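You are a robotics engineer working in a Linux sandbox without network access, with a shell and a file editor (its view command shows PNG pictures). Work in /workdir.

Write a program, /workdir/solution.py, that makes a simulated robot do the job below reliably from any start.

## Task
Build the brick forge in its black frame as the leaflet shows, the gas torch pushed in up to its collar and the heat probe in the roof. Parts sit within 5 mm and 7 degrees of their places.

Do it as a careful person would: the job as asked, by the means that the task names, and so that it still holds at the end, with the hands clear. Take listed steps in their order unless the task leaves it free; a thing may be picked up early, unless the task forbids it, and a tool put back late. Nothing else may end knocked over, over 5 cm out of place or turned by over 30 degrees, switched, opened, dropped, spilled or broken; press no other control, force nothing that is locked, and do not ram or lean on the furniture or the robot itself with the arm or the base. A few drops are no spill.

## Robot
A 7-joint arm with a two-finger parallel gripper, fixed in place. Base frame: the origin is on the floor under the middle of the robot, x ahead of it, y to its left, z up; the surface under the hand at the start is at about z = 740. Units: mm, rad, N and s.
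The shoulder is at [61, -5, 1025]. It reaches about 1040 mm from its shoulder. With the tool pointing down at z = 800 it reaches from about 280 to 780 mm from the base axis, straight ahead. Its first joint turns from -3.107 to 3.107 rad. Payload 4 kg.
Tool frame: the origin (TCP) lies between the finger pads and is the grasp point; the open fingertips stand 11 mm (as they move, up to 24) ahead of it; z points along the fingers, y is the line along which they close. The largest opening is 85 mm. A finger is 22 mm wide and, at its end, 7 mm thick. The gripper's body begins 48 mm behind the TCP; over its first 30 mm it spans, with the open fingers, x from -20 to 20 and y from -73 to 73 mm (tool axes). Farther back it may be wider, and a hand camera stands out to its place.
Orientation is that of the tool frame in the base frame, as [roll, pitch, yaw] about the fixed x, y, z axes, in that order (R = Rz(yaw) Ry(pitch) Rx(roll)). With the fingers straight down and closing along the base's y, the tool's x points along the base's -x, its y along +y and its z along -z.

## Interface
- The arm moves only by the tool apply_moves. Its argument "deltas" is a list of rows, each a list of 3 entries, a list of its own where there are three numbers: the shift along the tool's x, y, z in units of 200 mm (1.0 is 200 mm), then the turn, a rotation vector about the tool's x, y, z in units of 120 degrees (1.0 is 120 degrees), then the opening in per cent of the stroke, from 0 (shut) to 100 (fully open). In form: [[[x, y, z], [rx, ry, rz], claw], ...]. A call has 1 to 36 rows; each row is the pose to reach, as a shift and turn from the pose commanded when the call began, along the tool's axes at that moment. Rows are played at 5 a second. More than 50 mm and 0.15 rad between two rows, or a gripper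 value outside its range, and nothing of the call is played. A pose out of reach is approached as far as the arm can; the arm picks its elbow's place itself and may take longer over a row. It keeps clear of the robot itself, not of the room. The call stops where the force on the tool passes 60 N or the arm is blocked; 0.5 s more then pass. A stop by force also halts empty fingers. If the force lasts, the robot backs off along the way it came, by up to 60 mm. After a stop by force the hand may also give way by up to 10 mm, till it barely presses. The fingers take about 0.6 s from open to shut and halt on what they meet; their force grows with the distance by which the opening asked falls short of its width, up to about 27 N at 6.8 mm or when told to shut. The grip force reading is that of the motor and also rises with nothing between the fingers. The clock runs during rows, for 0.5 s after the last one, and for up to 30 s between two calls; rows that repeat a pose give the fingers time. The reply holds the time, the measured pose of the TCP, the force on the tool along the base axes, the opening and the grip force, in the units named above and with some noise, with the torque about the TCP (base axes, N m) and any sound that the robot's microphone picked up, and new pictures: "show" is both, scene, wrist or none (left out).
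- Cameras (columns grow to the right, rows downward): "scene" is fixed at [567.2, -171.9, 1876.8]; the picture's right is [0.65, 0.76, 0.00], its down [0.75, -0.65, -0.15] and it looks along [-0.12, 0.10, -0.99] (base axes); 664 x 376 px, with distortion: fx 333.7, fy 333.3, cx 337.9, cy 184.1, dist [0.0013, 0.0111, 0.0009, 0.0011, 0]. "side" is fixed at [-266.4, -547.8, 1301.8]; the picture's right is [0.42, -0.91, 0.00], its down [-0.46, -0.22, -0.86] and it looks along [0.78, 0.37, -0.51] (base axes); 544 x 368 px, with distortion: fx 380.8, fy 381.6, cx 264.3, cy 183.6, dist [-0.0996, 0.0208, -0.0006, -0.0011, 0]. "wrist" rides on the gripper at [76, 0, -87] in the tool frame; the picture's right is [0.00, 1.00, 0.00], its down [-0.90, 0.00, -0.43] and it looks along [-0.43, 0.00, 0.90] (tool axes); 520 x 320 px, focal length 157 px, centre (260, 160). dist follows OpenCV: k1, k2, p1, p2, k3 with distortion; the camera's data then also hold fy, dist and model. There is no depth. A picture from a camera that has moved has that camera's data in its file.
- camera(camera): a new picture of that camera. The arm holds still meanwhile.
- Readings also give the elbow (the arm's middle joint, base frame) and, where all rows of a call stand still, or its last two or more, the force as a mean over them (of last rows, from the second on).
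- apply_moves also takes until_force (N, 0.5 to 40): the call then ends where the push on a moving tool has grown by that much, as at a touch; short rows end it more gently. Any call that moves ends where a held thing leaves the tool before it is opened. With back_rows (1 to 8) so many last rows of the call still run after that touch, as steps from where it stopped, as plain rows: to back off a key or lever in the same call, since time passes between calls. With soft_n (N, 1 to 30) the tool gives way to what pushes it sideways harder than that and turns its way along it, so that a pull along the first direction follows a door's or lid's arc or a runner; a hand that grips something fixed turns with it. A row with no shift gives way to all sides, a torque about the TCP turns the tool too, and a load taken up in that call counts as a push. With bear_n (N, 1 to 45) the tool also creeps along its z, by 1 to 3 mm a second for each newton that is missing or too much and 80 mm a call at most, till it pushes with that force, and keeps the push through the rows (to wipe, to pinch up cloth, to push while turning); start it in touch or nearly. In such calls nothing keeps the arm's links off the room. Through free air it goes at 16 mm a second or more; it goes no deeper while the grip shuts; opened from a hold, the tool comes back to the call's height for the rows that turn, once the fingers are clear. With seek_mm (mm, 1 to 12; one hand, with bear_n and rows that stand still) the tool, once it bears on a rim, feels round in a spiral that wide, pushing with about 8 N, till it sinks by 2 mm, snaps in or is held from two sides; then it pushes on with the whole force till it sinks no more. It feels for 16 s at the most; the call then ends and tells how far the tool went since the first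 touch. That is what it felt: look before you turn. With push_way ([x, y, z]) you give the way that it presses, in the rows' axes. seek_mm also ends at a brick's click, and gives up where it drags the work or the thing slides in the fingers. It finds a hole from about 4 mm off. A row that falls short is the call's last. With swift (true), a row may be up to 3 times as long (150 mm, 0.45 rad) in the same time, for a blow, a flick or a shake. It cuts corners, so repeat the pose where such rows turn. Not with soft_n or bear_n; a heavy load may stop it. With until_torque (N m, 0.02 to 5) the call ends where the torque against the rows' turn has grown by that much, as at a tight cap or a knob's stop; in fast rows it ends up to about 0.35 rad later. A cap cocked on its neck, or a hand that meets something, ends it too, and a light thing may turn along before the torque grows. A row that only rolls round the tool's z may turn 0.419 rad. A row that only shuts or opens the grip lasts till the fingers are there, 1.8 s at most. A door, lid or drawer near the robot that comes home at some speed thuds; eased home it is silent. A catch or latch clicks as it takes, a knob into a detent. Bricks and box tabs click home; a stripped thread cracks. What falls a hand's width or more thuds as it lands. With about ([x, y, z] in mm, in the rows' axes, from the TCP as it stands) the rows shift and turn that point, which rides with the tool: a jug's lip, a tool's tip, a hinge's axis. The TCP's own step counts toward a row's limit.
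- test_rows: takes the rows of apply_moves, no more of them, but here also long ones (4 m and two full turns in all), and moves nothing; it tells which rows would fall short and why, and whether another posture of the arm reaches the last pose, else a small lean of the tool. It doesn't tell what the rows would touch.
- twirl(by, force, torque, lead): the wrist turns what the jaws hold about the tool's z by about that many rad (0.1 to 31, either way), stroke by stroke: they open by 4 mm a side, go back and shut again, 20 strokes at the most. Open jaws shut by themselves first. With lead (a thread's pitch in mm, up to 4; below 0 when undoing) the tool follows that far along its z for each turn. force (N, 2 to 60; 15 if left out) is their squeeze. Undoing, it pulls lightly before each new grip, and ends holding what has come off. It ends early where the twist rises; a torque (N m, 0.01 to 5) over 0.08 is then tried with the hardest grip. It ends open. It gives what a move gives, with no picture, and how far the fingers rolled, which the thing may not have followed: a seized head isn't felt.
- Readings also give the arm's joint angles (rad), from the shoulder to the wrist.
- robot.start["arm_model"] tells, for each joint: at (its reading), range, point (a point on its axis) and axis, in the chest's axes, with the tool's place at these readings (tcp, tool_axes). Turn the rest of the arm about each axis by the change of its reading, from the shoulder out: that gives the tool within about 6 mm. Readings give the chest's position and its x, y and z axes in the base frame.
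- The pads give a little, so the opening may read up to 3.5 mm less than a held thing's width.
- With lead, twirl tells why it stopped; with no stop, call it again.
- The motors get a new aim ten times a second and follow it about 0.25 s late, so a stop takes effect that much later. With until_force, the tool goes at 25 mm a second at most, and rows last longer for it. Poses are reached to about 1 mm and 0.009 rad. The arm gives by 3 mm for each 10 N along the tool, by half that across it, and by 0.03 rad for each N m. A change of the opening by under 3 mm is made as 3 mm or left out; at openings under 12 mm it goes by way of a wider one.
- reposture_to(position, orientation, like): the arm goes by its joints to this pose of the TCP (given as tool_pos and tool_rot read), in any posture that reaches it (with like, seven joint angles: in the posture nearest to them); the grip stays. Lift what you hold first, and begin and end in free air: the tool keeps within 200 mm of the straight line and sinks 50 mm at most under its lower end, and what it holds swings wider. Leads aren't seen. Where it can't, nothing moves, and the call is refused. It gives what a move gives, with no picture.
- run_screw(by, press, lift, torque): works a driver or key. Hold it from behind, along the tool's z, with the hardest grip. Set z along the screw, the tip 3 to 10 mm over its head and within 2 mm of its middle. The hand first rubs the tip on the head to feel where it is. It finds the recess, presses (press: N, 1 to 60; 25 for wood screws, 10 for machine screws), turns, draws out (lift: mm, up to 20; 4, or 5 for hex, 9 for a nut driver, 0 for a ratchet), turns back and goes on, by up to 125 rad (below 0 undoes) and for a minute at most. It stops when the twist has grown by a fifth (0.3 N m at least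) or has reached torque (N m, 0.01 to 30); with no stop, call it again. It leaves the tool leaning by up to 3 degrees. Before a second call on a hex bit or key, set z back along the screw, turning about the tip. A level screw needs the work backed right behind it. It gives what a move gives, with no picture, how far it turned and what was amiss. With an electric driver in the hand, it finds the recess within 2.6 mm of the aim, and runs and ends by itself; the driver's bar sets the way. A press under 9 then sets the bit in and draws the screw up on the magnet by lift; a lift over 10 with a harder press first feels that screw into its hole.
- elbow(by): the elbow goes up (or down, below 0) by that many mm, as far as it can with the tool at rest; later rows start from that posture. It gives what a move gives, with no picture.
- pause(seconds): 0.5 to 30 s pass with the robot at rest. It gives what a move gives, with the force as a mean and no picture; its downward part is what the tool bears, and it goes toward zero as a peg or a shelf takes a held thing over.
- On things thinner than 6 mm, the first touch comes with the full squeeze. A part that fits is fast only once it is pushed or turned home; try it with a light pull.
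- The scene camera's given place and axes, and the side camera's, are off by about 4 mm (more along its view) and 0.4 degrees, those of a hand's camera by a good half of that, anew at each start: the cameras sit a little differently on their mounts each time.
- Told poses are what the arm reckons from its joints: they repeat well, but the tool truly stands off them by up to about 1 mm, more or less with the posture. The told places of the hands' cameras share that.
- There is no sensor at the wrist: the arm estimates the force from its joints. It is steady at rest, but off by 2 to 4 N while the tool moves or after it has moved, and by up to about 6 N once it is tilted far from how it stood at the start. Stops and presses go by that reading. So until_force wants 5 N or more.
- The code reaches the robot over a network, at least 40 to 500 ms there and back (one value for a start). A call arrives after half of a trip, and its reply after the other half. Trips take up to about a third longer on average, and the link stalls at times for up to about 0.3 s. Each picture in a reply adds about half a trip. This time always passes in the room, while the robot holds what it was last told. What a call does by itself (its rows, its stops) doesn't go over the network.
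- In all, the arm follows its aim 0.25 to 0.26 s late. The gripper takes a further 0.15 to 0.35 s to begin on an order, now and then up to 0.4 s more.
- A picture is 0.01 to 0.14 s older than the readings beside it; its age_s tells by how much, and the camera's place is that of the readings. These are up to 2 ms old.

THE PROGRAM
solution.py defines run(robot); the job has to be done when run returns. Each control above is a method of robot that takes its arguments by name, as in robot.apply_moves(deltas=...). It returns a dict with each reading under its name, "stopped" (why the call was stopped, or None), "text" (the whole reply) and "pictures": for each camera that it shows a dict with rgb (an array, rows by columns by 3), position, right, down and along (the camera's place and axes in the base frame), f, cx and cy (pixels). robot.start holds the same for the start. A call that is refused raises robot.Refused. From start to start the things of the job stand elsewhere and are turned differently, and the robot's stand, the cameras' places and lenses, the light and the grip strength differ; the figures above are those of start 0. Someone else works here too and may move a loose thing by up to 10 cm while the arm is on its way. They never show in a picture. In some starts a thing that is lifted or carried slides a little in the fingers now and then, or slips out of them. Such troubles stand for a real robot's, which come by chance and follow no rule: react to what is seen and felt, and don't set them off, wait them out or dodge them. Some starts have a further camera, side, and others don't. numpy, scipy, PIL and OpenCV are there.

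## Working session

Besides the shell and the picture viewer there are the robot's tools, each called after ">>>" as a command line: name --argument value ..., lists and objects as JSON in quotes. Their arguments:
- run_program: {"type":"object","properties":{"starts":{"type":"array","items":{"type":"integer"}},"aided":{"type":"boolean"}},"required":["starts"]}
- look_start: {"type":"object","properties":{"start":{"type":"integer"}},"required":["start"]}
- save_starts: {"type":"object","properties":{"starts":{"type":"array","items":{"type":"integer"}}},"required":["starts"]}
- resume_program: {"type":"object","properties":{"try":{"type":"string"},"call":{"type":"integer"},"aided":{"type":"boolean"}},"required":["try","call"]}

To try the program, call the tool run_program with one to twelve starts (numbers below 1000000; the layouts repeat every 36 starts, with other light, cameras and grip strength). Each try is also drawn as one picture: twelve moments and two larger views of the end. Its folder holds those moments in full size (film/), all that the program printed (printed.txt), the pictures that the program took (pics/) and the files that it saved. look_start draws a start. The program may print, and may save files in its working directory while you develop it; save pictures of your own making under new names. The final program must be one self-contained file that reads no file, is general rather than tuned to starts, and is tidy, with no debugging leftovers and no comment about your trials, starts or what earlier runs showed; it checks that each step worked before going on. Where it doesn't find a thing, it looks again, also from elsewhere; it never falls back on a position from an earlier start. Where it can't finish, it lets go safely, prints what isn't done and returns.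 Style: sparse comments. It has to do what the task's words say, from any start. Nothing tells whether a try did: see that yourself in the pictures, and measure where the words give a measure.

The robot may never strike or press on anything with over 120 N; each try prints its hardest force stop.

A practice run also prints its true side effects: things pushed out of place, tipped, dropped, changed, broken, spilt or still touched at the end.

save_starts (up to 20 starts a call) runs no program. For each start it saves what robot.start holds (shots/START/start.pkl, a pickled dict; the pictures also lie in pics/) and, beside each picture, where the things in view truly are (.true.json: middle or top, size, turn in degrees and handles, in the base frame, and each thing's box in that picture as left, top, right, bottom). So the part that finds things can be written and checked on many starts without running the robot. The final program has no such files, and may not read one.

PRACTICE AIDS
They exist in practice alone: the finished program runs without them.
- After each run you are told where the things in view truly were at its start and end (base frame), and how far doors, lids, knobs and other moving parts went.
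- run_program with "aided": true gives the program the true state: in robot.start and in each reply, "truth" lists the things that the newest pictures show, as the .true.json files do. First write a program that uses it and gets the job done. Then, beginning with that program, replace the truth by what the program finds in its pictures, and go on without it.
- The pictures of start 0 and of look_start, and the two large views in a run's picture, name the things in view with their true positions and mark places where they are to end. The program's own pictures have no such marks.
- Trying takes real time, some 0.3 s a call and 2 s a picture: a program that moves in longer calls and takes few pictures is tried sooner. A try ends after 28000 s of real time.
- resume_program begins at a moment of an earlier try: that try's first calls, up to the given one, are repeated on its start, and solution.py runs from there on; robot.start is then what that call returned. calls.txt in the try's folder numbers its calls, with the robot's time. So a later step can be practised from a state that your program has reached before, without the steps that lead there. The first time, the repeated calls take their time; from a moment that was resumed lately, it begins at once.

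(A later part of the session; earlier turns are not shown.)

```bash
cd /workdir; cat src/g_plan.py
```

```text
# ---------------------------------------------------------------- planning

class Step:
    """A part's place in the frame's axes, and the offsets by which it gets there.

    The first offset is above all else, the second is the last one in free air. A part that goes into the part of
    another step, its base, follows that one's shift."""

    def __init__(self, name, shape, place, entry, R=None, base=None):
        self.name, self.shape, self.T, self.base = name, shape, pose(place, R), base
        self.entry = np.array(entry, float)
        self.inward = EY if shape is TORCH else -EZ
        across = 1.6 * EZ if shape is TORCH else EY
        self.nudges = [a * EX + b * across for a, b in ((0, 0), (0, -1), (0, 1), (-1, 0), (1, 0), (0, -2), (0, 2))]

    def goals(self, world):
        if self.shape is PROBE:
            turns = [EX * a for a in np.arange(16) * np.pi / 8]
        else:
            turns = [0 * EX] + ([] if self.shape is TORCH else list(np.pi * np.eye(3)))
        T = world.frame.T @ self.T
        if self.base in world.placed:
            T = shifted(T, (world.placed[self.base].at - apply(world.frame.T, self.base.T[:3, 3])) * [1, 1, 0])
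        return [T @ pose(R=rot(w)) for w in turns]

    def nearest(self, world, T):
        return min(self.goals(world), key=lambda goal: apart(goal, T)[1])

    def way(self, world, T):
        return [shifted(T, world.frame.T[:3, :3] @ d) for d in self.entry]

    def error(self, world, thing):
        """How far the thing's corners, or the ends of its axis, lie from their places, in the frame's axes."""
        P = np.outer(self.shape.profile[[0, -1], 0], EX) if self.shape.is_round else self.shape.boxes.corners()[0]
        return (apply(thing.T, P) - apply(self.nearest(world, thing.T), P)) @ world.frame.T[:3, :3]

    def seated(self, world, thing, slack=0.0):
        """A part in a hole is held sideways by the hole, so its depth is what counts."""
        guided = 6 * self.shape.is_round * (1 - np.abs(self.T[:3, 0]))
        return (np.abs(self.error(world, thing)) < SEATED + guided + slack).all()


def wall_step(name, side):
    """In beside the posts' flanges, back to the plate, out to the posts, down."""
    entry = [(-4, -16, 104), (-4, -16, 36), (-3, -15, 23), (0.8, -15, 23), (0.8, 1.2, 23), (0.5, 1, 0)]
    return Step(name, WALL, (0, 44.5 * side, LEDGE + 38), np.multiply(entry, (1, side, 1)))


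def roof_step(name, end):
    entry = [(-4, 0, 50), (-4, 0, 26), (-4, 0, 6), (1, 0, 5), (1, 0, 0)]
    return Step(name, ROOF, (52 * end, 0, EAVES + 16), np.multiply(entry, (end, 1, 1)))


def door_step(name, side):
    entry = [(-12, 0, 110), (-7, 0, 30), (0.3, 0, 20), (0.3, 0, 0)]
    return Step(name, DOOR, (-97, 40.5 * side, FLOOR + 41), entry)


EAVES = LEDGE + 76
PLAIN, DRILLED = wall_step("plain wall", 1), wall_step("drilled wall", -1)
MIDDLE = Step("drilled roof brick", CROWN, (0, 0, EAVES + 26), [(0, 0, 64), (0, 0, 42), (0, 0, 0)])
STEPS = [
    Step("hearth slab", HEARTH, (0, 0, FLOOR + 11), [(-4, 0, 110), (-4, 0, 48), (-4, 0, 22), (0.6, 0, 17), (0.6, 0, 0)]),
    PLAIN, DRILLED,
    Step("back brick", BACK, (60, 0, FLOOR + 51.75), [(-6, 0, 92), (-6, 0, 68), (-5, 0, 6), (0.5, 0, 5), (0.5, 0, 0)]),
    roof_step("back roof brick", 1), roof_step("front roof brick", -1), MIDDLE,
    Step("gas torch", TORCH, (0, -120.5, 58), [(0, -42, 65), (0, -38, 24), (0, -35, 0.5), (0, 0, 0.5)],
         rot(EZ * np.pi / 2), DRILLED),
    Step("heat probe", PROBE, (0, 0, EAVES + 32.5), [(0, 0, 96), (0, 0, 76), (0, 0, 0)], rot(EY * np.pi / 2), MIDDLE),
    door_step("left door", 1), door_step("right door", -1)]
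TILTS = [s * t for t in (0, 0.12, 0.24, 0.37, 0.5, 0.65, 0.8, 0.92) for s in {1, -1 if t else 1}]
SEATED = np.array([3.5, 3.5, 2.4])
OVERHEAD = 96.0
RELEASE = 10.0
ROOMY, TIGHT = 2.5, 0.5
NOTHING = Boxes([], [])


def levelled(T):
    """The same pose of a turned shape, rolled so that its y axis lies level."""
    y = np.cross(EZ, T[:3, 0]) if abs(T[2, 0]) < 0.98 else T[:3, 1]
    return facing(T[:3, 3], np.cross(T[:3, 0], y), T[:3, 0])


def holds(thing):
    """Where the pads may take the thing: point, closing axis, top, how far the tips pass the point, width, cost."""
    if thing.shape is TORCH:
        spots = [(x, 21, abs(x - 26) / 40) for x in (30, 36, 23, 10, -8, -28)] + [(76, 25, 2.5)]
        return [(EX * x, EY, EZ, d, w, c + (13 - d) / 16) for x, w, c in spots for d in (13, 9, 5)]
    if thing.shape is PROBE:
        return [(EX * x, EY, EZ, d, w, c + (9 - d) / 8) for x, w, c in ((-35.5, 28, 0), (-4, 10, 2.5))
                for d in (9, 6, 4)]
    h, axes, found = thing.shape.boxes.h[0], np.eye(3), []
    k = np.abs(thing.T[2, :3]).argmax()
    top = axes[k] * np.sign(thing.T[2, k])
    for j in (j for j in range(3) if j != k and h[j] < 39):
        i = 3 - j - k
        for shift, depth in itertools.product((0, -5, 5, -14, 14, -26, 26, -42, 42), (28, 20, 14, 10)):
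            if abs(shift) < h[i] - 10 and depth < 2 * h[k]:
                cost = abs(shift) / 18 + (shift / 30) ** 2 + 12 / depth + (depth < 12) + (h[j] > h[i]) * 0.1
                found.append((axes[i] * shift + top * (h[k] - depth / 2), axes[j], top, depth / 2, 2 * h[j], cost))
    return found


class Grip:
    """G is the tool in the thing's axes, T the tool at the pick. A leaning pick tips the thing into line with it."""

    def __init__(self, G, T, width, cost):
        self.G, self.T, self.width, self.cost = G, T, width, cost
        self.opening = self.approach = self.lift = None


# A move with no step sets the thing aside, away from some boxes.
Move = collections.namedtuple("Move", "thing grip step away")


class World:
    def __init__(self, kin, table, half):
        self.kin, self.table, self.half = kin, table, half
        self.frame, self.fixed, self.loose, self.placed = None, [], [], {}
        x, y = half + 20
        self.top = Boxes.spans([(-x, x, -y, y, -50, 0)]).at(table)
        self.overhead = Boxes.spans([(-x, x, -y, y, 0, OVERHEAD - 12)]).at(table)
        self.room = Boxes.join([
            Boxes.spans(mirrored([(-x, x, y, y + 50, 0, 900)]) + [(x, x + 50, -y, y, 0, 900)]).at(table),
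            Boxes.spans([(-65, 65, -65, 65, 0, 360)]).at(flat(*kin.shoulder[:2], 0))])

    @property
    def forge(self):
        return [self.frame, *self.placed.values()]

    @property
    def things(self):
        return self.forge + self.fixed + self.loose

    @property
    def undone(self):
        return [step for step in STEPS if step not in self.placed]

    def solid(self, *without):
        return Boxes.join([self.room] + [t.boxes for t in self.things if t not in without])

    def bed(self, thing):
        """Sets a thing that lies nearly at rest exactly on the table or in its stand; tells whether it does."""
        T = levelled(thing.T) if thing.shape.is_round else thing.T
        stands = [t for t in self.fixed if t.shape is CRADLE and np.hypot(*(t.at - thing.at)[:2]) < 15]
        play = 3.5 if thing.boxes.gap(self.solid(thing, *stands)) > 1 else 0.5
        for rest in [pose(CRADLED * EZ)] if stands else thing.shape.rests:
            up = T[:3, :3] @ rest[2, :3]
            if np.linalg.norm(up - EZ) < 0.025 * play and abs(T[2, 3] - TABLE - rest[2, 3]) < play:
                thing.T = shifted(turned(T, np.cross(up, EZ)), (TABLE + rest[2, 3] - T[2, 3]) * EZ)
                return True
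        return False

    def reachable(self, poses):
        return all(self.kin.ease(T) > 0 for T in poses)

    def route(self, A, B, body, solid):
        """Rows from A to B that keep the body clear of everything; None where there are none."""
        need, wide = min(12, body.along([A, B]).gap(solid) - 1.5), Boxes.join([solid, self.overhead])
        for level, far in ((0, 900), (135, 900), (180, 900), (135, 600), (200, 900), (200, 560), (240, 520), (300, 480)):
            a, b = (self.raised(T, body, level, far) for T in (A, B))
            rows = [*between(A, a), a, *self.kin.sweep(a, b), b, *between(b, B)] if level else self.kin.sweep(A, B)
            poses = through(A, rows, 20)
            midway = [T for T in poses if all(np.hypot(*(T - E)[:2, 3]) > 30 or apart(T, E)[1] > 0.35 for E in (A, B))]
            if all(self.kin.ease(T) > -0.06 for T in (a, b)) and body.along(midway).gap(wide) > 12 \
                    and body.along(poses).gap(solid) > need:
                return rows
        return None

    def raised(self, T, body, level, far):
        """The pose with the body lifted to that level; where the wrist cannot follow, the whole arm swings up."""
        out = (T[:3, 3] - self.kin.shoulder) * [1, 1, 0]
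        up = max(0, TABLE + level - body.at(T).corners()[..., 2].min())
        lifted = self.kin.within(shifted(T, up * EZ - unit(out) * max(0, np.linalg.norm(out) - far)))
        if self.kin.ease(lifted) > -0.06:
            return lifted
        return turned(T, np.cross(out, EZ) * up / (out @ out), self.kin.shoulder)

    def grips(self, thing):
        """All ways to take the thing from above, the most promising first."""
        is_round = thing.shape.is_round
        if is_round:
            thing.T = levelled(thing.T)
        leans = (0, 0.2, -0.2, 0.4, -0.4, 0.6, -0.6) if is_round else (0, 0.08, 0.15, 0.22, 0.3, 0.38, 0.46)
        if is_round and abs(thing.T[2, 0]) > 0.7:
            leans = np.arange(-5, 7) * np.pi / 6
        outward, options = heading(azimuth(thing.at - self.kin.shoulder)), []
        for p, axis, top, beyond, width, cost in holds(thing):
            along, about = np.cross(axis, top), apply(thing.T, p)
            hinge = thing.T[:3, :3] @ along
            hinge = hinge * (1 if is_round or np.cross(hinge, -EZ) @ outward > 0 else -1)
            turns = [turned(np.eye(4), hinge * lean, about) @ thing.T for lean in leans]
            for tilt in TILTS:
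                z = along * np.sin(tilt) - top * np.cos(tilt)
                G = facing(p + z * (beyond - fingertip(width)), z, np.cross(axis, z))
                for G in (G, G * [-1, -1, 1, 1]):
                    end_on = unit(apply(G, EYE) - p)[0] < -0.92
                    for lean, turn in zip(leans, turns):
                        T = turn @ G
                        extra = 2.5 * end_on if is_round else 8 * lean + (lean > 0)
                        if T[2, 2] < -0.55:
                            options.append(Grip(G, T, width, cost + extra + 3 * (1 + T[2, 2])))
        return sorted(options, key=lambda g: g.cost)

    def rise(self, T, way, body):
        """Poses that lead from T along the way till the body is above all loose things."""
        far = max(45, (TABLE + OVERHEAD + 4 - body.at(T).corners()[..., 2].min()) / way[2])
        return [self.kin.within(shifted(T, way * s)) for s in np.linspace(0, far, int(far / 14) + 2)[1:]]

    def pick(self, thing, grip, solid, margin):
        """Finds the grip its opening and its ways in and out. Gives the cost of their tightness, or None."""
        shut = hand(round(grip.width))
        own = thing.shape.boxes.at(inv(grip.G))
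        if shut.at(grip.T).gap(self.top) < 1.5 or shut.grown(-0.6).gap(own) < -0.5 * thing.shape.is_round:
            return None
        if shut.at(grip.T).gap(solid) < margin + 0.5:
            return None
        options = []
        for spare in (26, 18, 12, 8):
            opening = min(85, round(grip.width + spare))
            body = hand(opening)
            if body.at(grip.T).gap(self.top) < 1.5:
                continue
            for way in (-grip.T[:3, 2], EZ):
                path = self.rise(grip.T, way, body)
                swept = Boxes.join([body.along([grip.T, *path]), shut.at(grip.T)])
                gap = min(swept.gap(solid), 1.5 * body.along([grip.T, *path]).gap(thing.boxes))
                if gap > margin and self.reachable(path[-1:]):
                    options.append((5 / (gap + 0.7) - 0.001 * spare, opening, path))
                if gap > 8 or grip.T[2, 2] < -0.999:
                    break
            if options and options[-1][0] < 0.4:
                break
        if not options:
            return None
        cost, grip.opening, grip.approach = min(options, key=lambda o: o[0])
        stuck = thing.shape is TORCH and DRILLED in self.placed and thing.boxes.gap(self.placed[DRILLED].boxes) < 1
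        drawn = [shifted(grip.T, -40 * stuck * thing.T[:3, 0])]
        for way in (EZ, -grip.T[:3, 2]):
            path = self.rise(drawn[0], way, Boxes.join([shut, own]))
            grip.lift = drawn * int(stuck) + path
            if self.reachable(path[-1:]) and shut.along(grip.lift).gap(solid) > margin - 0.5 \
                    and own.along(path).gap(solid) > min(0.5, thing.boxes.gap(solid) - 1):
                return cost
        return None

    def put(self, way, width, solid, margin=1.5):
        """The cost of the hand's taking this way in and its way out again, or None."""
        end = way[-1]
        if end[2, 2] > -0.55 or not self.reachable([end, way[0]]):
            return None
        body = hand(min(85, round(width + RELEASE)))
        swept = Boxes.join([hand(round(width)).along(through(way[0], way, 15)), body.at(end)])
        gap = min(swept.gap(solid), swept.gap(self.top))
        if gap < margin:
            return None
        for out in (-end[:3, 2], EZ):
            path = self.rise(end, out, body)
            if body.along(path).gap(solid) > margin and self.reachable(path[-1:]):
                return 3 / max(gap, 0.5) + 3 * (1 + end[2, 2]) + 2 * max(0, 0.3 - self.kin.ease(end)), path
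        return None

    def seating(self, step, G, width, solid, margin):
        """The best of the step's goals for a thing held by G, as (cost, goal, way out), or None."""
        options = []
        for goal in step.goals(self):
            result = self.put(step.way(self, goal @ G), width, solid, margin)
            if result:
                options.append((result[0], goal, result[1]))
        return min(options, key=lambda o: o[0], default=None)

    def grip_for(self, thing, step, margin=ROOMY, solid=None, near=None):
        """The best grip for the step, or with no step for setting the thing aside; None where there is none."""
        solid = solid or self.solid(thing)
        if step and abs(thing.T[2, 2]) < 0.7 and not thing.shape.is_round:
            return None
        best, least, sequels, stop = None, np.inf, {}, np.inf
        for grip in self.grips(thing):
            if grip.cost > min(least - 0.6, stop):
                break
            ease, key = self.kin.ease(grip.T), id(grip.G)
            if ease <= 0 or not sequels.get(key, True):
                continue
            tightness = self.pick(thing, grip, solid, margin)
            if tightness is None:
                continue
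            if key not in sequels:
                sequels[key] = self.seating(step, grip.G, grip.width, solid, 0.6 * margin) if step \
                    else self.resting(thing, grip.G, grip.width)
            if sequels[key]:
                cost = grip.cost + tightness + 2 * max(0, 0.3 - ease) + sequels[key][0]
                if near is not None:
                    cost += 0.4 * min(1.0, apart(near, grip.T)[1] * 5)
                if cost < least:
                    best, least, stop = grip, cost, min(stop, grip.cost + 1.2 + tightness)
        return best

    def resting(self, thing, G, width):
        """How a thing held by G is best set on the table, as (cost, pose): upright, else turned a step that way."""
        options = []
        for T in thing.shape.rests:
            tool = T @ G
            if tool[2, 2] < -0.55 and hand(round(width)).at(tool).corners()[..., 2].min() > 1.5:
                same = abs(T[2, :3] @ thing.T[2, :3]) > 0.7
                options.append((3 * (1 + tool[2, 2]) + (0 if abs(T[2, 2]) > 0.7 else 10 if same else 4), T))
        return min(options, key=lambda o: o[0], default=None)

    def parking(self, thing, G, width, away):
        """A free place on the table for the held thing, away from those boxes and easy to take from: (goal, way out)."""
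        rest, solid = self.resting(thing, G, width), self.solid(thing)
        if rest is None:
            return None
        P = grid(self.table, self.half)[::3, ::3]
        site = Boxes.spans([(-190, 120, -110, 110, 0, 50), (-60, 60, -270, 0, 0, 50)]).at(self.frame.T)
        crowd = Boxes.join([solid, site, away])
        room = np.array([crowd.distance(row + 15 * EZ) for row in P])
        room = np.minimum(room, (self.half - np.abs(apply(inv(self.table), P)[..., :2])).min(2))
        far = np.linalg.norm((P - self.kin.shoulder)[..., :2], axis=2)
        outline = thing.shape.boxes.at(rest[1]).corners().reshape(-1, 3)
        outline = np.concatenate([outline * f for f in (1, 0.5, 0)])
        options = []
        for i, j in zip(*np.nonzero((room > 45) & (far > 300) & (far < 660))):
            for yaw in np.arange(8) * np.pi / 4 if i % 2 == j % 2 == 0 else ():
                T = flat(*P[i, j, :2], azimuth(P[i, j] - self.kin.shoulder) + yaw)
                u, v = np.round(apply(inv(self.table) @ T, outline)[:, :2] / (3 * CELL) + np.divide(room.shape, 2)).T
                gap = room[np.int32(u.clip(0, len(room) - 1)), np.int32(v.clip(0, room.shape[1] - 1))].min()
                cost = 60 / max(gap, 1) + abs(far[i, j] - 480) / 150 + np.linalg.norm(P[i, j] - thing.at) / 600
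                if gap > 22:
                    options.append((cost, T @ rest[1]))
        steps = [s for s in STEPS if s.shape is thing.shape and s not in self.placed and abs(rest[1][2, 2]) > 0.7]
        found = []
        for _, goal in sorted(options, key=lambda o: o[0])[:200]:
            result = self.put([shifted(goal @ G, EZ * (OVERHEAD + 4)), goal @ G], width, solid)
            if result and result[0] < 2.5 + rest[0]:
                found.append((goal, result[1]))
                if self.grip_for(Thing(thing.shape, goal), steps[0] if steps else None, solid=solid):
                    return found[-1]
                if len(found) > 5:
                    break
        return found[0] if found else None

    def hinders(self, step, thing):
        """The loose things that keep the thing from being brought to the step's place."""
        goal = Thing(step.shape, step.goals(self)[0])
        path = step.shape.boxes.along(through(goal.T, step.way(self, goal.T)[::-1], 15))
        near = sorted((t for t in self.loose if t is not thing and t.boxes.distance(goal.at)[0] < 220),
                      key=lambda t: t.boxes.distance(goal.at)[0])
        chamber = Boxes.spans([(-114, 77, -61, 61, 0, 150)]).at(self.frame.T)
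        inside = [t for t in near if t.boxes.gap(path) < 4 or t.boxes.gap(chamber) < -1]
        if inside:
            return inside
        tools = {id(g.G): g for g in self.grips(goal)[:600]}.values()
        for count in range(len(near) + 1):
            solid = self.solid(thing, *near[:count])
            if any(self.seating(step, g.G, g.width, solid, 0.6 * ROOMY) for g in tools):
                return near[count - 1:count] if count else []
        return []

    def walled_in(self, part):
        """The loose things, but for that part, that the growing forge would put out of the hand's reach."""
        found = []
        for thing in self.loose:
            last = max(k for k, step in enumerate(STEPS) if step.shape is thing.shape)
            if thing is not part and thing.boxes.distance(self.frame.at)[0] < 200 and last:
                built = [s.shape.boxes.at(self.frame.T @ s.T) for s in STEPS[:last]]
                solid = Boxes.join([self.solid(*self.loose)] + built)
                if not self.grip_for(thing, None, solid=solid):
                    found.append(thing)
        return found

    def next_move(self, step, thing):
        """What to carry next for the step's sake; None where nothing helps."""
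        place = step.shape.boxes.at(step.goals(self)[0]).grown(70)
        for other in self.hinders(step, thing):
            move = self.aside(other, place)
            if move:
                return move
        grip = self.grip_for(thing, step)
        return Move(thing, grip, step, NOTHING) if grip else self.aside(thing, NOTHING)

    def aside(self, thing, away, waiting=()):
        """The move that sets the thing aside, or first a neighbour that is in the hand's way."""
        grip = self.grip_for(thing, None)
        if grip is None and len(waiting) < 2:
            bare = self.solid(*self.loose)
            grip = self.grip_for(thing, None, solid=bare) or self.grip_for(thing, None, TIGHT, bare)
            if grip is None:
                return None
            swept = hand(grip.opening).along([grip.T, *grip.approach, *grip.lift])
            swept = Boxes.join([swept, thing.shape.boxes.at(inv(grip.G)).along(grip.lift)])
            for other in sorted(self.loose, key=lambda t: t.boxes.gap(swept)):
                if other is not thing and other not in waiting and other.boxes.gap(swept) < ROOMY + 1:
                    move = self.aside(other, Boxes.join([away, thing.boxes.grown(60)]), (*waiting, thing))
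                    if move:
                        return move
            grip = self.grip_for(thing, None, TIGHT)
        return grip and Move(thing, grip, None, away)
```

```bash
cd /workdir; cat src/h_job.py
```

```text
# ---------------------------------------------------------------- the job

# Camera places over the table: share of its span as seen from the shoulder, distance, and the tool's outward lean.
ROUND = ((0.15, 520, 0.42), (0.5, 520, 0.42), (0.85, 520, 0.42), (0.7, 460, 0.03), (0.3, 460, 0.03))
OTHER_ROUND = ((0.05, 450, 0.2), (0.3, 620, 0.35), (0.5, 400, 0.05), (0.7, 620, 0.35), (0.95, 450, 0.2))


class Job:
    def __init__(self, robot):
        self.arm = Arm(robot)
        self.kin = self.arm.kin
        self.world = self.span = self.home = self.held = self.grip = self.G = self.width = None
        self.stands, self.harmless, self.cleared = [], [], False

    # -------- looking

    def table_span(self):
        """The bearings from the shoulder between which the scene camera shows the table."""
        view = View(self.arm.robot.start["pictures"]["scene"], Camera())
        a, r = np.meshgrid(np.linspace(-1.9, 1.9, 190), np.linspace(450, 750, 30))
        P = np.dstack([r * np.cos(a), r * np.sin(a), 0 * r]) + [*self.kin.shoulder[:2], TABLE]
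        view.camera.learn_table([view], P)
        tone, ok = view.sample(view.tone, P)
        return np.percentile(a[ok & (np.linalg.norm((tone - view.camera.table) * [0.25, 1, 1], axis=2) < 0.12)], [3, 97])

    def look_round(self, places):
        poses = []
        for share, far, lean in places:
            out = heading(np.interp(share, (0, 1), self.span))
            poses.append(self.arm.aimed(far * out + [*self.kin.shoulder[:2], TABLE + 400], np.tan(lean) * out - EZ, out))
        if self.home is None:
            self.home = poses[0]
            self.arm.reposture(self.home)
        views = []
        for T in poses if apart(self.arm.aim, poses[0])[0] < apart(self.arm.aim, poses[-1])[0] else poses[::-1]:
            if self.world is None:
                self.arm.play(self.kin.sweep(self.arm.aim, T), 85)
            else:
                self.travel(T, 85)
            views.append(self.arm.look())
        return views

    def first_survey(self):
        self.span = self.table_span()
        views = self.look_round(ROUND)
        self.arm.camera.learn_table(views, grid(flat(*heading(self.span.mean())[:2] * 550, 0), (300, 300))[::3, ::3])
        for again in (True, False):
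            table, half = find_table(views)
            finder = Finder(views, table, half, [])
            leaflet = finder.fixture(LEAFLET, Boxes([7, 0, 0], [7, 210, 5]), 3, turns=(-0.5, 0.5), colour="steel")
            frame = finder.fixture(FRAME, FRAME.boxes, 8, turns=(0, 2 * np.pi))
            if frame or not again:
                break
            views += self.look_round(OTHER_ROUND)
        if not frame:
            raise Trouble("the frame is not in sight")
        large = [frame] + [t for shape in (WALL, CROWN, ROOF, HEARTH) for t in finder.bricks(shape, 1, 0.5)]
        fit(large, [STANDING] * len(large), views, finder.known, (3, 2, 2, 1.5), calibrate=True)
        self.world = World(self.kin, table, half)
        self.world.frame, self.world.loose = frame, large[1:]
        self.world.fixed = self.stands = [leaflet] if leaflet else []
        self.take_stock(views)
        views += self.measure_frame(views)
        if not self.take_stock(views):
            self.take_stock(views + self.look_round(OTHER_ROUND))

    def measure_frame(self, views):
        """Close views with the hand turned three ways tell the frame's place and the camera's own."""
        world, close = self.world, []
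        middle = apply(world.frame.T, (-20, -30, 0))
        for turn in (-1.8, 0, 1.8):
            x = heading(azimuth(middle - self.kin.shoulder) + turn)
            T = self.arm.aimed(middle + 45 * x + 255 * EZ, -EZ, x)
            if world.reachable([T]):
                self.travel(T)
                close.append(self.arm.look())
        still = [t for t in world.loose if not t.shape.is_round]
        fit([world.frame] + still, [STANDING] * (1 + len(still)), views + close, world.things,
            (3, 2, 1.5, 1.5, 1.2), calibrate=True)
        return close

    def take_stock(self, views):
        """Keeps the loose parts that the views show where they were and seeks the rest; tells whether all are found."""
        world = self.world
        kept = [t for t in world.loose if stays(t, views, world.things)]
        finder = Finder(views, world.table, world.half, world.forge + self.stands + kept)
        for step in world.undone[:1]:
            if step.shape.is_round and finder.missing(step.shape):
                way = step.way(world, step.goals(world)[0])
                finder.best_of([Thing(step.shape, T) for T in through(way[1], way[2:], 9)])
        for shape in PARTS:
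            if not shape.is_round:
                finder.bricks(shape, sure=0.7)
        if not any(t.shape is HOLDER for t in self.stands):
            self.stands += filter(None, [finder.fixture(HOLDER, HOLDER.boxes.pick([0]), 69, (10, 35))])
        for shape in sorted(PARTS, key=lambda s: not s.is_round):
            while finder.missing(shape) and finder.anywhere(shape):
                pass
        world.loose = [t for t in finder.known if t.shape in PARTS and t not in world.forge]
        if not any(t.shape is CRADLE for t in self.stands):
            self.stands += filter(None, [finder.cradle(next((t for t in world.loose if t.shape is TORCH), None))])
        world.fixed, self.cleared = self.stands + finder.leftovers(), False
        for thing in world.loose:
            note_holes(thing, views, world.things)
        return not any(finder.missing(shape) for shape in PARTS)

    def check_placed(self, views):
        """Counts those placed parts as loose again that the views show out of their places."""
        world = self.world
        for step, thing in reversed(list(world.placed.items())):
            if edge_count(thing, views, world.things)[1] < 60 or stays(thing, views, world.things):
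                continue
            known = [t for t in world.forge + self.stands + world.loose if t is not thing]
            finder = Finder(views, world.table, world.half, known)
            found = finder.best_of([Thing(step.shape, thing.T)]) or finder.anywhere(step.shape)
            if not step.seated(world, found[0], 1.0) if found else support(thing, views, world.things) < 0.33:
                print(f"the {step.name} seems to be out of its place")
                if step.shape.boxes.along(step.way(world, thing.T)).gap(world.solid(thing, world.frame, *world.loose)) > -3:
                    del world.placed[step]
                    world.loose += found

    def survey(self, spot):
        views = self.look_about(spot) + self.look_round(ROUND)
        if np.linalg.norm((spot - self.world.frame.at)[:2]) < 250:
            self.check_placed(views)
        if not self.take_stock(views):
            self.take_stock(views + self.look_round(OTHER_ROUND))

    def look_from(self, eye, target):
        """A view of the target from about the eye's place, if the arm can get there."""
        out = heading(azimuth(eye - self.kin.shoulder))
        for lean, turn in itertools.product((0, 0.3, 0.55), (0, 0.8, -0.8, 1.6, -1.6, 2.4, -2.4)):
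            T = self.arm.aimed(eye, np.tan(lean) * out - EZ, rot(EZ * turn) @ out)
            x, y, z = apply(inv(T @ self.arm.lens), target)
            if abs(x) < 1.1 * z and -0.65 * z < y < 0 and self.world.reachable([T]):
                if hand(85).at(T).gap(self.world.solid()) > 15 and self.world.route(self.arm.aim, T, hand(85), self.world.solid()):
                    self.travel(T, 85)
                    return [self.arm.look()]
        return []

    def look_about(self, point):
        """Close views of the point from three sides."""
        views = []
        for turn in (-2.0, 0, 2.0):
            x = heading(azimuth(point - self.kin.shoulder) + turn)
            for lean in (0, 0.25, 0.5):
                z = np.tan(lean) * heading(azimuth(point - self.kin.shoulder)) - EZ
                T = self.arm.aimed([*(point + 95 * x)[:2], TABLE + 300], z, x)
                if self.world.reachable([T]) and self.world.route(self.arm.aim, T, hand(85), self.world.solid()):
                    self.travel(T, 85)
                    views.append(self.arm.look())
                    break
        return views

    def wall_for(self, step, walls):
        """Tells the two walls apart by the hole, looking at their sides if need be."""
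        sides = list(itertools.product(sorted(walls, key=lambda t: np.linalg.norm(t.at[:2])), (1, -1)))
        while True:
            unsure, sure = sorted(walls, key=lambda t: t.hole[1])
            if sure.hole[1] > 0.25:
                return sure if (sure.hole[0] > 0.17 * sure.hole[1]) == (step is DRILLED) else unsure
            if not sides:
                raise Trouble("the walls cannot be told apart")
            wall, side = sides.pop(0)
            note_holes(wall, self.look_from(wall.at + 150 * side * wall.T[:3, 1] + 190 * EZ, wall.at), self.world.things)

    def part_for(self, step):
        world = self.world
        parts = [t for t in world.loose if t.shape is step.shape]
        if len(parts) < (sum(s.shape is WALL for s in world.undone) if step.shape is WALL else 1):
            raise Trouble(f"the {step.name} is not in sight")
        if step.shape is WALL and len(parts) == 2:
            return self.wall_for(step, parts)
        return min(parts, key=lambda t: np.linalg.norm(t.at - step.goals(world)[0][:3, 3]))

    def confirm(self, thing, view):
        """Refines a loose thing's place from a close view, and checks that nothing about it has been moved."""
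        world, before = self.world, thing.T
        tie = STANDING if world.bed(thing) else spread((6, 6, 0.7), (0.02, 0.02, 0.1))
        fit([thing], [tie], [view], world.things, (8, 5, 3, 2, 1.5))
        if apart(before, thing.T)[0] > 15 or support(thing, [view], world.things) < 0.55 \
                or agreement(thing, [view], world.things) < 0.6:
            thing.T = before
            raise Trouble(f"the {thing.name} is not where it was")
        note_holes(thing, [view], world.things)
        spots = [p for p in strange_spots(view, thing.at, world)
                 if all(np.linalg.norm(p - q) > 30 for q in self.harmless)]
        self.harmless += spots
        if spots:
            raise Trouble(f"something new lies near the {thing.name}")

    def see_held(self, view, trust=0.04, swivel=0.04):
        """Finds how the held thing has slid or swivelled between the fingers; tells whether it could be made out.

        The trust is added to the score of the guess that it has not slid."""
        thing, things, axes = self.held, self.world.things, view.tool[:3, :3]
        thing.T = guess = view.tool @ inv(self.G)
        pad = apply(view.tool, EZ * (fingertip(self.width) - 10))
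        fit([thing], [spread(0.4, (0.005, swivel, 0.005), axes, pad - thing.at)], [view], things, (3, 2, 1.5, 1.5))
        best = (support(thing, [view], things) + trust, thing.T)
        tie = spread((6, 0.4, 6), (0.01, 0.2, 0.01), axes, pad - thing.at)
        slides = [0 * EZ, -9 * EZ, -18 * EZ] + [d * axes[:, 0] for d in (9, -9, 24, -24)]
        tries = [(0, -3 * EZ, (3, 2, 1.5, 1.5)), (0, 0 * EZ, (6, 4, 2, 1.5))]
        tries += [(a, d, (12, 8, 5, 3, 2, 1.5)) for a in (0, 0.15, -0.15, 0.35, -0.35) for d in slides]
        for k, (angle, slide, reaches) in enumerate(tries):
            if best[0] > 0.75 and (k or trust > 0.1):
                break
            thing.T = shifted(turned(guess, axes[:, 1] * angle, pad), axes @ (slide @ axes * [1, 0, 1]))
            fit([thing], [tie], [view], things, reaches)
            best = max(best, (support(thing, [view], things) - 0.03 * min(k, 2), thing.T), key=lambda o: o[0])
        thing.T = best[1] if best[0] > 0.45 else guess
        self.G = inv(thing.T) @ view.tool
        return best[0] > 0.45

    def see_forge(self, view):
        """The arm's own errors change with its posture, so the forge is placed anew in the present view."""
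        tie = spread((0.25, 0.25, 0.1), (1e-4, 1e-4, 0.002))
        fit([self.world.forge], [tie], [view], self.world.things, (2.5, 1.5, 1.2))

    # -------- moving

    def body(self, jaws=0):
        """The hand and what it holds, in the tool frame."""
        if self.held:
            return Boxes.join([hand(round(self.width)), self.held.shape.boxes.at(inv(self.G))])
        return hand(round(max(self.arm.opening, jaws)))

    def travel(self, T, jaws=None):
        rows = self.world.route(self.arm.aim, T, self.body(jaws or 0), self.world.solid(self.held))
        if rows is None:
            raise Trouble("no free way for the arm")
        arrived = self.arm.cruise(rows, jaws)
        self.check_hold()
        if not arrived:
            raise Trouble("the arm was stopped on its way")

    def check_hold(self):
        if self.held and self.arm.opening < self.width - 6:
            thing, self.held = self.held, None
            self.world.loose.remove(thing)
            self.arm.grip(self.width)
            raise Trouble(f"the {thing.name} has slipped out of the fingers")

    def take(self, thing, grip, step):
        """Picks the thing up; tells whether the grip still served once the thing had been seen from close by."""
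        arm = self.arm
        for _ in range(3):
            self.travel(grip.approach[-1], 85)
            self.confirm(thing, arm.look())
            grip = self.world.grip_for(thing, step, near=grip.T) or self.world.grip_for(thing, step, TIGHT, near=grip.T)
            if grip is None:
                return False
            far, angle = apart(arm.aim, grip.approach[-1])
            if far < 30 and angle < 0.15:
                break
        self.travel(grip.approach[-1], grip.opening)
        if not arm.follow(grip.approach[-2::-1] + [grip.T], until_force=8) and apart(arm.T, grip.T)[0] > 3:
            arm.follow([grip.approach[-1]])
            raise Trouble(f"the fingers met something on their way to the {thing.name}")
        arm.grip(0)
        if not -4.5 < arm.opening - grip.width < 3:
            arm.grip(grip.opening)
            arm.follow(grip.approach)
            raise Trouble(f"the fingers did not close on the {thing.name}")
        self.held, self.grip, self.width = thing, grip, grip.width
        self.G = grip.G @ pose(apply(inv(grip.T), arm.T[:3, 3]) * [1, 0, 1])
        arm.follow(grip.lift)
        self.check_hold()
        self.see_held(arm.look())
        return True

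    def let_go(self, out):
        self.held = None
        self.arm.grip(self.width + RELEASE)
        self.arm.follow(out)

    def set_aside(self, away=NOTHING):
        """Sets the held thing on the table. One that has swivelled too far is swivelled back by its touch."""
        thing, arm, world = self.held, self.arm, self.world
        for G, avoid in itertools.product((self.G, self.grip.G), (away, NOTHING)):
            place = world.parking(thing, G, self.width, avoid)
            if place:
                break
        else:
            raise Trouble(f"no room to set the {thing.name} down")
        goal, out = place
        upright = G is self.G
        self.travel(world.raised(goal @ G, self.body(), OVERHEAD + 4, 900))
        seen = self.see_held(arm.look())
        T = goal @ (self.G if upright else G)
        if seen and upright:
            arm.follow([shifted(T, 30 * EZ)])
        arm.follow([shifted(T, -(1.5 if seen else 10) * EZ)], until_force=6)
        self.check_hold()
        thing.T = goal
        self.let_go([shifted(P, arm.aim[:3, 3] - out[0][:3, 3]) for P in out[1:]])

    def seat(self, step):
        """Brings the held part to its place and lets go; tells whether the way it is held allowed that."""
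        world, arm, thing = self.world, self.arm, self.held
        plan = world.seating(step, self.G, self.width, world.solid(thing), -1.0)
        if plan is None:
            return False
        goal, axes = plan[1], world.frame.T[:3, :3]
        way = step.way(world, goal @ self.G)
        self.travel(way[0])
        for nudge in step.nudges:
            arm.follow(way[1:2], until_force=9)
            self.check_hold()
            view = arm.look()
            seen = self.see_held(view)
            self.see_forge(view)
            goal = step.nearest(world, goal)
            T = shifted(goal @ self.G, axes @ nudge)
            plan = seen and world.put(step.way(world, T), self.width, world.solid(thing), -1.0)
            if not plan:
                break
            way = step.way(world, T)
            arm.follow(way[1:] + [shifted(way[-1], 1.2 * axes @ step.inward)], until_force=9)
            self.check_hold()
            self.see_held(arm.look(), 0.25, 0.005)
            if step.seated(world, thing):
                thing.T = goal
                self.let_go(plan[1])
                return True
            detours = [apart(a, arm.T)[0] + apart(b, arm.T)[0] - apart(a, b)[0] for a, b in zip(way, way[1:])]
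            arm.follow(way[max(np.argmin(detours), 1):0:-1], until_force=15)
        arm.follow(way[:1])
        return False

    def see_placed(self, step, thing):
        world, view = self.world, self.arm.look()
        fit([thing], [spread((2, 2, 0.5), (0.01, 0.01, 0.03))], [view], world.things, (4, 3, 2, 1.5))
        if support(thing, [view], world.things) < 0.45:
            raise Trouble(f"the {step.name} is not seen in its place")

    def carry_out(self, move):
        if self.take(move.thing, move.grip, move.step):
            if move.step and self.seat(move.step):
                self.see_placed(move.step, move.thing)
            else:
                self.set_aside(move.away)

    def clear_hand(self):
        """Lifts the hand, brings the arm back into its usual posture and sets down what is held."""
        arm = self.arm
        arm.follow(self.world.rise(arm.aim, EZ, self.body()), until_force=15)
        if not arm.in_posture:
            arm.follow([self.world.raised(arm.aim, self.body(), 270, 900)])
            arm.reposture(self.home)
        self.check_hold()
        if self.held:
            self.set_aside()

    def advance(self, step):
        """Counts the step as done if its part is in place, else makes one move toward that."""
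        world, part = self.world, self.part_for(step)
        if step.seated(world, part, 0.5):
            world.loose.remove(part)
            world.placed[step] = part
            return
        moves = () if self.cleared else (world.aside(t, NOTHING) for t in world.walled_in(part))
        move = next(filter(None, moves), None)
        self.cleared = move is None
        move = move or world.next_move(step, part)
        if move is None:
            raise Trouble(f"the {step.name} cannot be reached")
        self.carry_out(move)

    def build(self):
        self.first_survey()
        world, troubled = self.world, False
        moves, troubles = collections.Counter(), collections.Counter()
        while world.undone:
            step = world.undone[0]
            moves[step] += 1
            if moves[step] > 24 or max(troubles.values(), default=0) > 3:
                raise Trouble(f"the {step.name} could not be placed")
            try:
                if troubled:
                    spot = self.arm.aim[:3, 3]
                    self.clear_hand()
                    self.survey(spot)
                    troubled = False
                self.advance(world.undone[0])
                if not world.undone:
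                    self.check_placed(self.look_about(world.frame.at))
            except Trouble as trouble:
                print(f"{step.name}: {trouble}")
                troubles[step, str(trouble)] += 1
                troubled = True

    def withdraw(self):
        """Leaves the hand empty and clear of everything."""
        if self.held:
            try:
                self.clear_hand()
            except Trouble:
                if self.held:
                    self.arm.follow([shifted(self.arm.aim, (TABLE - self.arm.aim[2, 3]) * EZ)], until_force=6)
                    self.let_go([shifted(self.arm.aim, 100 * EZ)])
        if self.world:
            self.travel(self.world.raised(self.arm.aim, self.body(), 280, 480))


def run(robot):
    job = Job(robot)
    for part in (job.build, job.withdraw):
        try:
            part()
        except (Trouble, robot.Refused) as trouble:
            print(f"stopped: {trouble}")
    undone = [step.name for step in (job.world.undone if job.world else STEPS)]
    print("not done: " + ", ".join(undone) if undone else "the forge is built")
```

```bash
cd /workdir; cat src/c_vision.py src/d_kin.py src/f_arm.py
```

```text
# ---------------------------------------------------------------- pictures

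# Colours in full light and in shade against the table's: log brightness, log red/blue, log green.
PALETTE = {
    "table": ((0.12, 0.0, 0.0), (-0.6, -0.02, 0.0), 0.05),
    "sand": ((0.5, 0.42, 0.04), (-0.55, 0.28, 0.012), 0.04),
    "pink": ((0.45, 0.51, -0.014), (-0.5, 0.36, -0.028), 0.04),
    "red": ((0.1, 0.86, -0.03), (-0.65, 0.52, -0.045), 0.08),
    "slate": ((0.03, 0.21, 0.0), (-0.65, 0.17, -0.01), 0.035),
    "iron": ((-0.3, 0.27, -0.015), (-1.1, 0.2, -0.01), 0.06),
    "wood": ((0.15, 0.72, 0.04), (-0.6, 0.52, 0.01), 0.06),
    "steel": ((0.9, 0.23, 0.0), (0.17, 0.22, 0.0), 0.05),
    "brass": ((0.1, 0.8, 0.09), (-0.35, 0.55, 0.05), 0.11),
    "yellow": ((0.25, 1.15, 0.3), (-0.5, 0.7, 0.17), 0.16)}


class Camera:
    """What the pictures of one camera share: the correction of its place, in its own axes, and the table's colour."""

    def __init__(self):
        self.mount, self.table = np.zeros(6), np.zeros(3)

    def learn_table(self, views, P):
        """The table is the bluest thing about the points P."""
        tones = np.concatenate([t[ok] for t, ok in (v.sample(v.tone, P) for v in views)])
        self.table = np.median(tones[tones[:, 1] <= np.percentile(tones[:, 1], 12)], 0)
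        for _ in range(3):
            self.table = np.median(tones[np.linalg.norm((tones - self.table) * [0.25, 1, 1], axis=1) < 0.12], 0)


class View:
    def __init__(self, picture, camera, tool=None, opening=85.0):
        self.rgb = picture["rgb"].astype(np.float32)
        self.told = pose(picture["position"], np.column_stack([picture[k] for k in ("right", "down", "along")]))
        self.focal = np.array([picture["f"], picture.get("fy") or picture["f"]])
        self.centre = np.array([picture["cx"], picture["cy"]]) - 0.5
        self.dist = picture.get("dist")
        self.camera, self.tool, self.maps = camera, tool, {}
        self.blind = Boxes([], []) if tool is None else hand(round(opening), False).grown(1.0).at(tool)
        log = np.log(cv2.GaussianBlur(self.rgb, (0, 0), 0.6) + 2)
        self.tone = np.dstack([log.mean(2), log[..., 0] - log[..., 2], log[..., 1] - (log[..., 0] + log[..., 2]) / 2])
        self.open = self.uncovered(self.blind, np.ones(self.rgb.shape[:2], np.uint8))

    @property
    def T(self):
        return self.told @ pose(self.camera.mount[:3], rot(self.camera.mount[3:]))

    def uncovered(self, boxes, mask):
        mask = mask.copy()
        for corners in boxes.corners():
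            if (apply(inv(self.T), corners)[:, 2] > 0).any():
                uv = np.clip(self.project(corners)[0], -5000, 5000)
                cv2.fillConvexPoly(mask, cv2.convexHull(np.int32(uv + 0.5)), 0)
        return mask

    def depths(self, boxes):
        """For each pixel the distance to the nearest of the boxes."""
        depth, eye = np.full(self.open.shape, 1e4, np.float32), self.T[:3, 3]
        for k in range(len(boxes.c)):
            v, u = np.nonzero(self.uncovered(boxes.pick([k]), self.open) < self.open)
            rays = unit(np.column_stack([(np.column_stack([u, v]) - self.centre) / self.focal, np.ones(len(u))]))
            depth[v, u] = np.minimum(depth[v, u], boxes.pick([k]).entry(eye, apply(self.T, rays)))
        return depth

    def like(self, colour, lit=False):
        """For each pixel, from 0 to 1, how well it matches the colour; with lit, as on a face turned up."""
        if (colour, lit) not in self.maps:
            light, shade, tolerance = PALETTE[colour]
            scale = np.float32([0.09, tolerance, 0.3 * tolerance + 0.002])
            d = (self.tone - np.float32(self.camera.table + light)) / scale
            way = np.float32(np.subtract(shade, light)) / scale
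            d -= np.clip(d @ way / (way @ way), 0, 0.2 if lit else 1)[..., None] * way
            self.maps[colour, lit] = 1 / (1 + ((d * d).sum(2) / 6) ** 3)
        return self.maps[colour, lit]

    def project(self, P):
        """Pixels of the points, and which of them fall in the picture."""
        c = apply(inv(self.T), P)
        xy = c[..., :2] / np.maximum(c[..., 2:], 1.0)
        r2 = (xy ** 2).sum(-1, keepdims=True)
        if self.dist is not None:
            k1, k2, p1, p2, k3 = self.dist
            x, y = xy[..., :1], xy[..., 1:]
            xy = xy * (1 + r2 * (k1 + r2 * (k2 + r2 * k3))) + np.concatenate(
                [2 * p1 * x * y + p2 * (r2 + 2 * x * x), p1 * (r2 + 2 * y * y) + 2 * p2 * x * y], -1)
        uv = xy * self.focal + self.centre
        within = (uv > 2).all(-1) & (uv < np.array(self.rgb.shape[1::-1]) - 3).all(-1)
        return uv, within & (c[..., 2] > 20) & (r2[..., 0] < 4)

    def sample(self, image, P, mask=None):
        """The image's values where the points fall, and which of them the hand or the mask leaves in sight."""
        uv, within = self.project(P)
        u, v = np.moveaxis(np.where(within[..., None], uv + 0.5, 0).astype(int), -1, 0)
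        return image[v, u], within & ((self.open if mask is None else mask)[v, u] > 0)

    def seen(self, thing, others):
        """The thing's edge points in sight, with their directions and outward normals, in the base frame."""
        eye = self.T[:3, 3]
        P, D, N = thing.shape.contour(apply(inv(thing.T), eye), thing.T[2, :3])
        P, D, N = apply(thing.T, P), D @ thing.T[:3, :3].T, N @ thing.T[:3, :3].T
        keep = self.project(P)[1]
        keep[keep] = ~self.blind.hide(eye, P[keep])
        keep[keep] = ~others.hide(eye, P[keep])
        return P[keep], D[keep], N[keep]

    def edges_near(self, P, D, N, reach):
        """For each point the picture's best edge within reach pixels: offset, contrast and pixel normal."""
        uv = self.project(P)[0]
        along = unit(self.project(P + D)[0] - uv)
        across = along[:, ::-1] * [1, -1]
        across *= np.sign(((self.project(P + 0.5 * N)[0] - uv) * across).sum(1, keepdims=True))
        s = np.arange(-reach - 1, reach + 1.01, 0.5)
        line = 0
        for a in (-1.2, 0, 1.2):
            q = (uv[:, None] + across[:, None] * s[:, None] + a * along[:, None]).astype(np.float32)
            line = line + cv2.remap(self.rgb, q[..., 0], q[..., 1], cv2.INTER_CUBIC, borderMode=cv2.BORDER_REPLICATE)
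        step, level = line[:, 2:] - line[:, :-2], line.mean((1, 2))[:, None] + 30
        grey = step.mean(2, keepdims=True)
        g = np.sqrt(grey[..., 0] ** 2 + 3 * ((step - grey) ** 2).sum(2)) / level
        s = s[1:-1]
        peak = np.pad((g[:, 1:-1] >= g[:, :-2]) & (g[:, 1:-1] > g[:, 2:]), ((0, 0), (1, 1)))
        j = np.clip((peak * np.sqrt(g) * np.exp(-0.6 * (s / reach) ** 2)).argmax(1), 1, len(s) - 2)
        i = np.arange(len(j))
        a, b, c = g[i, j - 1], g[i, j], g[i, j + 1]
        offset = s[j] + 0.5 * np.clip((a - c) / (2 * (a - 2 * b + c) - 1e-9), -1, 1)
        return offset, b * peak[i, j], across

    def misfit(self, thing, others, about, reach):
        """The edge points' offsets in pixels, their weights, and how they change with the thing and the camera."""
        P, D, N = self.seen(thing, others)
        if len(P) < 4:
            return np.zeros((0, 12)), np.zeros(0), np.zeros(0)
        offset, contrast, across = self.edges_near(P, D, N, reach)
        uv = self.project(P)[0]
        g = np.column_stack([((self.project(P + 0.1 * e)[0] - uv) * across).sum(1) * 10 for e in np.eye(3)])
        eye, R = self.T[:3, 3], self.T[:3, :3]
        J = np.hstack([g, np.cross(P - about, g), -g @ R, -np.cross(P - eye, g) @ R])
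        return J, np.clip(contrast / 0.08 - 0.25, 0, 1) / (1 + (offset / (0.3 * reach)) ** 2), offset


def spread(shift, turn, axes=np.eye(3), lever=(0, 0, 0)):
    """The stiffness that ties a fit to its first guess, from the spreads expected along and about the axes.

    The lever leads from the thing's middle to the point whose shift is meant."""
    A = np.kron(np.eye(2), axes.T)
    A[:3, 3:] = axes.T @ np.cross(np.eye(3), lever).T
    return A.T @ np.diag(np.r_[np.broadcast_to(shift, 3), np.broadcast_to(turn, 3)] ** -2.0) @ A


STANDING = spread((30, 30, 0.02), (1e-4, 1e-4, 0.5))
FREE = spread(15.0, 0.2)
MOUNT = spread(2.5, 0.005)


def fit(groups, ties, views, scene=(), reaches=(5, 3, 2, 1.5, 1.5), calibrate=False):
    """Moves things or rigid lists of them, and with calibrate the camera, till their edges lie on those seen."""
    groups = [g if isinstance(g, list) else [g] for g in groups]
    everything = list(dict.fromkeys(itertools.chain(scene, *groups)))
    first = [g[0].T for g in groups]
    mount, n = views[0].camera.mount, 6 * len(groups)
    for reach in reaches:
        H, b = np.zeros((n + 6, n + 6)), np.zeros(n + 6)
        for k, group in enumerate(groups):
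            own = slice(6 * k, 6 * k + 6)
            index = np.r_[own, n:n + 6]
            for thing in group:
                others = Boxes.join(o.boxes for o in everything if o is not thing).grown(-0.3)
                for view in views:
                    J, w, offset = view.misfit(thing, others, group[0].at, reach)
                    H[np.ix_(index, index)] += (J.T * w) @ J
                    b[index] += (J.T * w) @ offset
            H[own, own] += ties[k]
            b[own] -= ties[k] @ np.r_[group[0].at - first[k][:3, 3], rotvec(group[0].T[:3, :3] @ first[k][:3, :3].T)]
        if calibrate:
            H[n:, n:] += MOUNT
            b[n:] -= MOUNT @ mount
            x = np.linalg.solve(H, b)
            mount += x[n:]
        else:
            x = np.linalg.solve(H[:n, :n], b[:n])
        for group, d in zip(groups, x.reshape(-1, 6)):
            about = group[0].at
            for thing in group:
                thing.T = shifted(turned(thing.T, d[3:], about), d[:3])


def edge_count(thing, views, scene):
    """How many of the thing's edge points lie on an edge in the pictures, and how many are in sight."""
    others = Boxes.join(o.boxes for o in scene if o is not thing).grown(-0.3)
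    good = total = 0
    for view in views:
        P, D, N = view.seen(thing, others)
        if len(P):
            offset, contrast, _ = view.edges_near(P, D, N, 2.5)
            good += ((np.abs(offset) < 1) & (contrast > 0.035)).sum()
            total += len(P)
    return good, total


def support(thing, views, scene):
    good, total = edge_count(thing, views, scene)
    return good / max(total + 5, 30)


# ---------------------------------------------------------------- the arm's reach

class Kinematics:
    """The arm with its elbow up, in the upright plane through shoulder and wrist."""

    def __init__(self, start):
        model = start["arm_model"]
        points = np.array(model["point"]) + start["chest position"]
        self.shoulder = np.r_[points[0, :2], points[1, 2]]
        self.upper = np.linalg.norm(points[3] - points[1])
        self.fore = np.linalg.norm(points[5] - points[3])
        self.tool = np.linalg.norm(np.array(model["tcp"]) - model["point"][5])
        self.limits = np.array(model["range"])

    def joints(self, T):
        z = T[:3, 2]
        w = T[:3, 3] - self.tool * z - self.shoulder
        far = np.linalg.norm(w)
        c = (far ** 2 - self.upper ** 2 - self.fore ** 2) / (2 * self.upper * self.fore)
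        if abs(c) > 1 or np.hypot(w[0], w[1]) < 150:
            return None
        q1, q4 = azimuth(w), np.arccos(c)
        q2 = np.arccos(w[2] / far) - np.arctan2(self.fore * np.sin(q4), self.upper + self.fore * c)
        left, fore = heading(q1 + np.pi / 2), np.sin(q2 + q4) * heading(q1) + np.cos(q2 + q4) * EZ
        hinge = unit(np.cross(fore, z))
        q5 = np.arctan2(-np.dot(np.cross(left, hinge), fore), np.dot(left, hinge))
        x = np.cross(z, hinge)
        q7 = np.arctan2(-np.dot(np.cross(x, T[:3, 0]), z), np.dot(x, T[:3, 0]))
        return np.array([q1, q2, 0, q4, q5, np.arccos(np.clip(np.dot(fore, z), -1, 1)), q7])

    def pose(self, q):
        out, left = heading(q[0]), heading(q[0] + np.pi / 2)
        upper, fore = (np.sin(a) * out + np.cos(a) * EZ for a in (q[1], q[1] + q[3]))
        hinge = rot(-fore * q[4]) @ left
        z = rot(hinge * q[5]) @ fore
        x = rot(-z * q[6]) @ np.cross(z, hinge)
        return facing(self.shoulder + self.upper * upper + self.fore * fore + self.tool * z, z, x)

    def ease(self, T):
        """How far, in rad, the pose keeps from joint limits and from stretched postures; below 0 it is out of reach."""
        q = self.joints(T)
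        if q is None:
            return -1.0
        return min((q - self.limits[:, 0]).min() - 0.1, (self.limits[:, 1] - q).min() - 0.1,
                   q[3] - 0.25, q[5] - 0.2, 2.2 - abs(q[4]))

    def within(self, T):
        """The pose, drawn toward the shoulder as far as the arm's length demands."""
        w = T[:3, 3] - self.tool * T[:3, 2] - self.shoulder
        allowed = np.sqrt(max(((self.upper + self.fore) * 0.989) ** 2 - w[2] ** 2, 0))
        return shifted(T, -heading(azimuth(w)) * max(0, np.hypot(w[0], w[1]) - allowed))

    def sweep(self, A, B):
        """Rows from A to B along which the joints turn evenly."""
        qa, qb = self.joints(A), self.joints(B)
        if qa is None or qb is None or (apart(A, B)[0] < 90 and apart(A, B)[1] < 0.4):
            return between(A, B)
        shares = np.linspace(0, 1, 41)
        fine = [self.pose(qa + (qb - qa) * f) for f in shares]
        s = np.cumsum([0] + [max(np.divide(apart(a, b), (44, 0.13))) for a, b in zip(fine, fine[1:])])
        n = int(np.ceil(s[-1]))
        return [self.pose(qa + (qb - qa) * f) for f in np.interp(np.arange(1, n + 1) / n * s[-1], s, shares)]


# ---------------------------------------------------------------- moving

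class Arm:
    def __init__(self, robot):
        self.robot, self.state = robot, robot.start
        self.kin = Kinematics(robot.start)
        self.aim = self.T
        self.jaws = 85.0
        self.camera = Camera()
        self.lens = inv(self.T) @ View(robot.start["pictures"]["wrist"], self.camera).told

    @property
    def T(self):
        return pose(self.state["tool_pos"], Rotation.from_euler("xyz", self.state["tool_rot"]).as_matrix())

    @property
    def opening(self):
        return float(np.clip(self.state["opening"], 0, 85))

    @property
    def in_posture(self):
        q = self.kin.joints(self.T)
        return q is not None and np.abs(q - self.state["joint angles"]).max() < 0.6

    def play(self, poses, jaws=None, **options):
        """Plays the poses as rows; tells whether the arm got to the last one."""
        self.jaws = self.jaws if jaws is None else float(np.clip(jaws, 0, 85))
        for i in range(0, len(poses), 36):
            steps = [inv(self.aim) @ T for T in poses[i:i + 36]]
            rows = [[(D[:3, 3] / 200).tolist(), (rotvec(D[:3, :3]) / np.radians(120)).tolist(), self.jaws / 0.85]
                    for D in steps]
            self.state = self.robot.apply_moves(deltas=rows, **options)
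            self.aim = poses[i:i + 36][-1]
            far, angle = apart(self.aim, self.T)
            if self.state["stopped"] or far > 10 or angle > 0.06:
                self.aim = self.T
                return False
        return True

    def cruise(self, poses, jaws=None):
        """Plays a long way in stretches, and raises the elbow again wherever it has swung out to the side."""
        for stretch in np.array_split(poses, -(-len(poses) // 12)):
            if not self.play(list(stretch), jaws):
                return False
            q, elbow = self.kin.joints(self.T), self.state["elbow"] - self.kin.shoulder
            if q is not None and abs(elbow @ heading(q[0] + np.pi / 2)) > 70:
                self.state = self.robot.elbow(by=max(0, self.kin.upper * np.cos(q[1]) - elbow[2]) + 15)
        return True

    def follow(self, poses, jaws=None, **options):
        return self.play(through(self.aim, poses), jaws, **options)

    def grip(self, jaws):
        self.play([self.aim], jaws)

    def aimed(self, eye, z, x):
        """The tool's pose with the axes z and x that puts the camera at eye."""
        T = facing(eye, z, x)
        return shifted(T, -T[:3, :3] @ self.lens[:3, 3])

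    def look(self):
        return View(self.robot.camera(camera="wrist")["pictures"]["wrist"], self.camera, self.T, self.opening)

    def reposture(self, T):
        angles = Rotation.from_matrix(T[:3, :3]).as_euler("xyz")
        self.state = self.robot.reposture_to(position=T[:3, 3].tolist(), orientation=angles.tolist(),
                                             like=self.kin.joints(T).tolist())
        self.aim = T if apart(T, self.T)[0] < 4 else self.T
```

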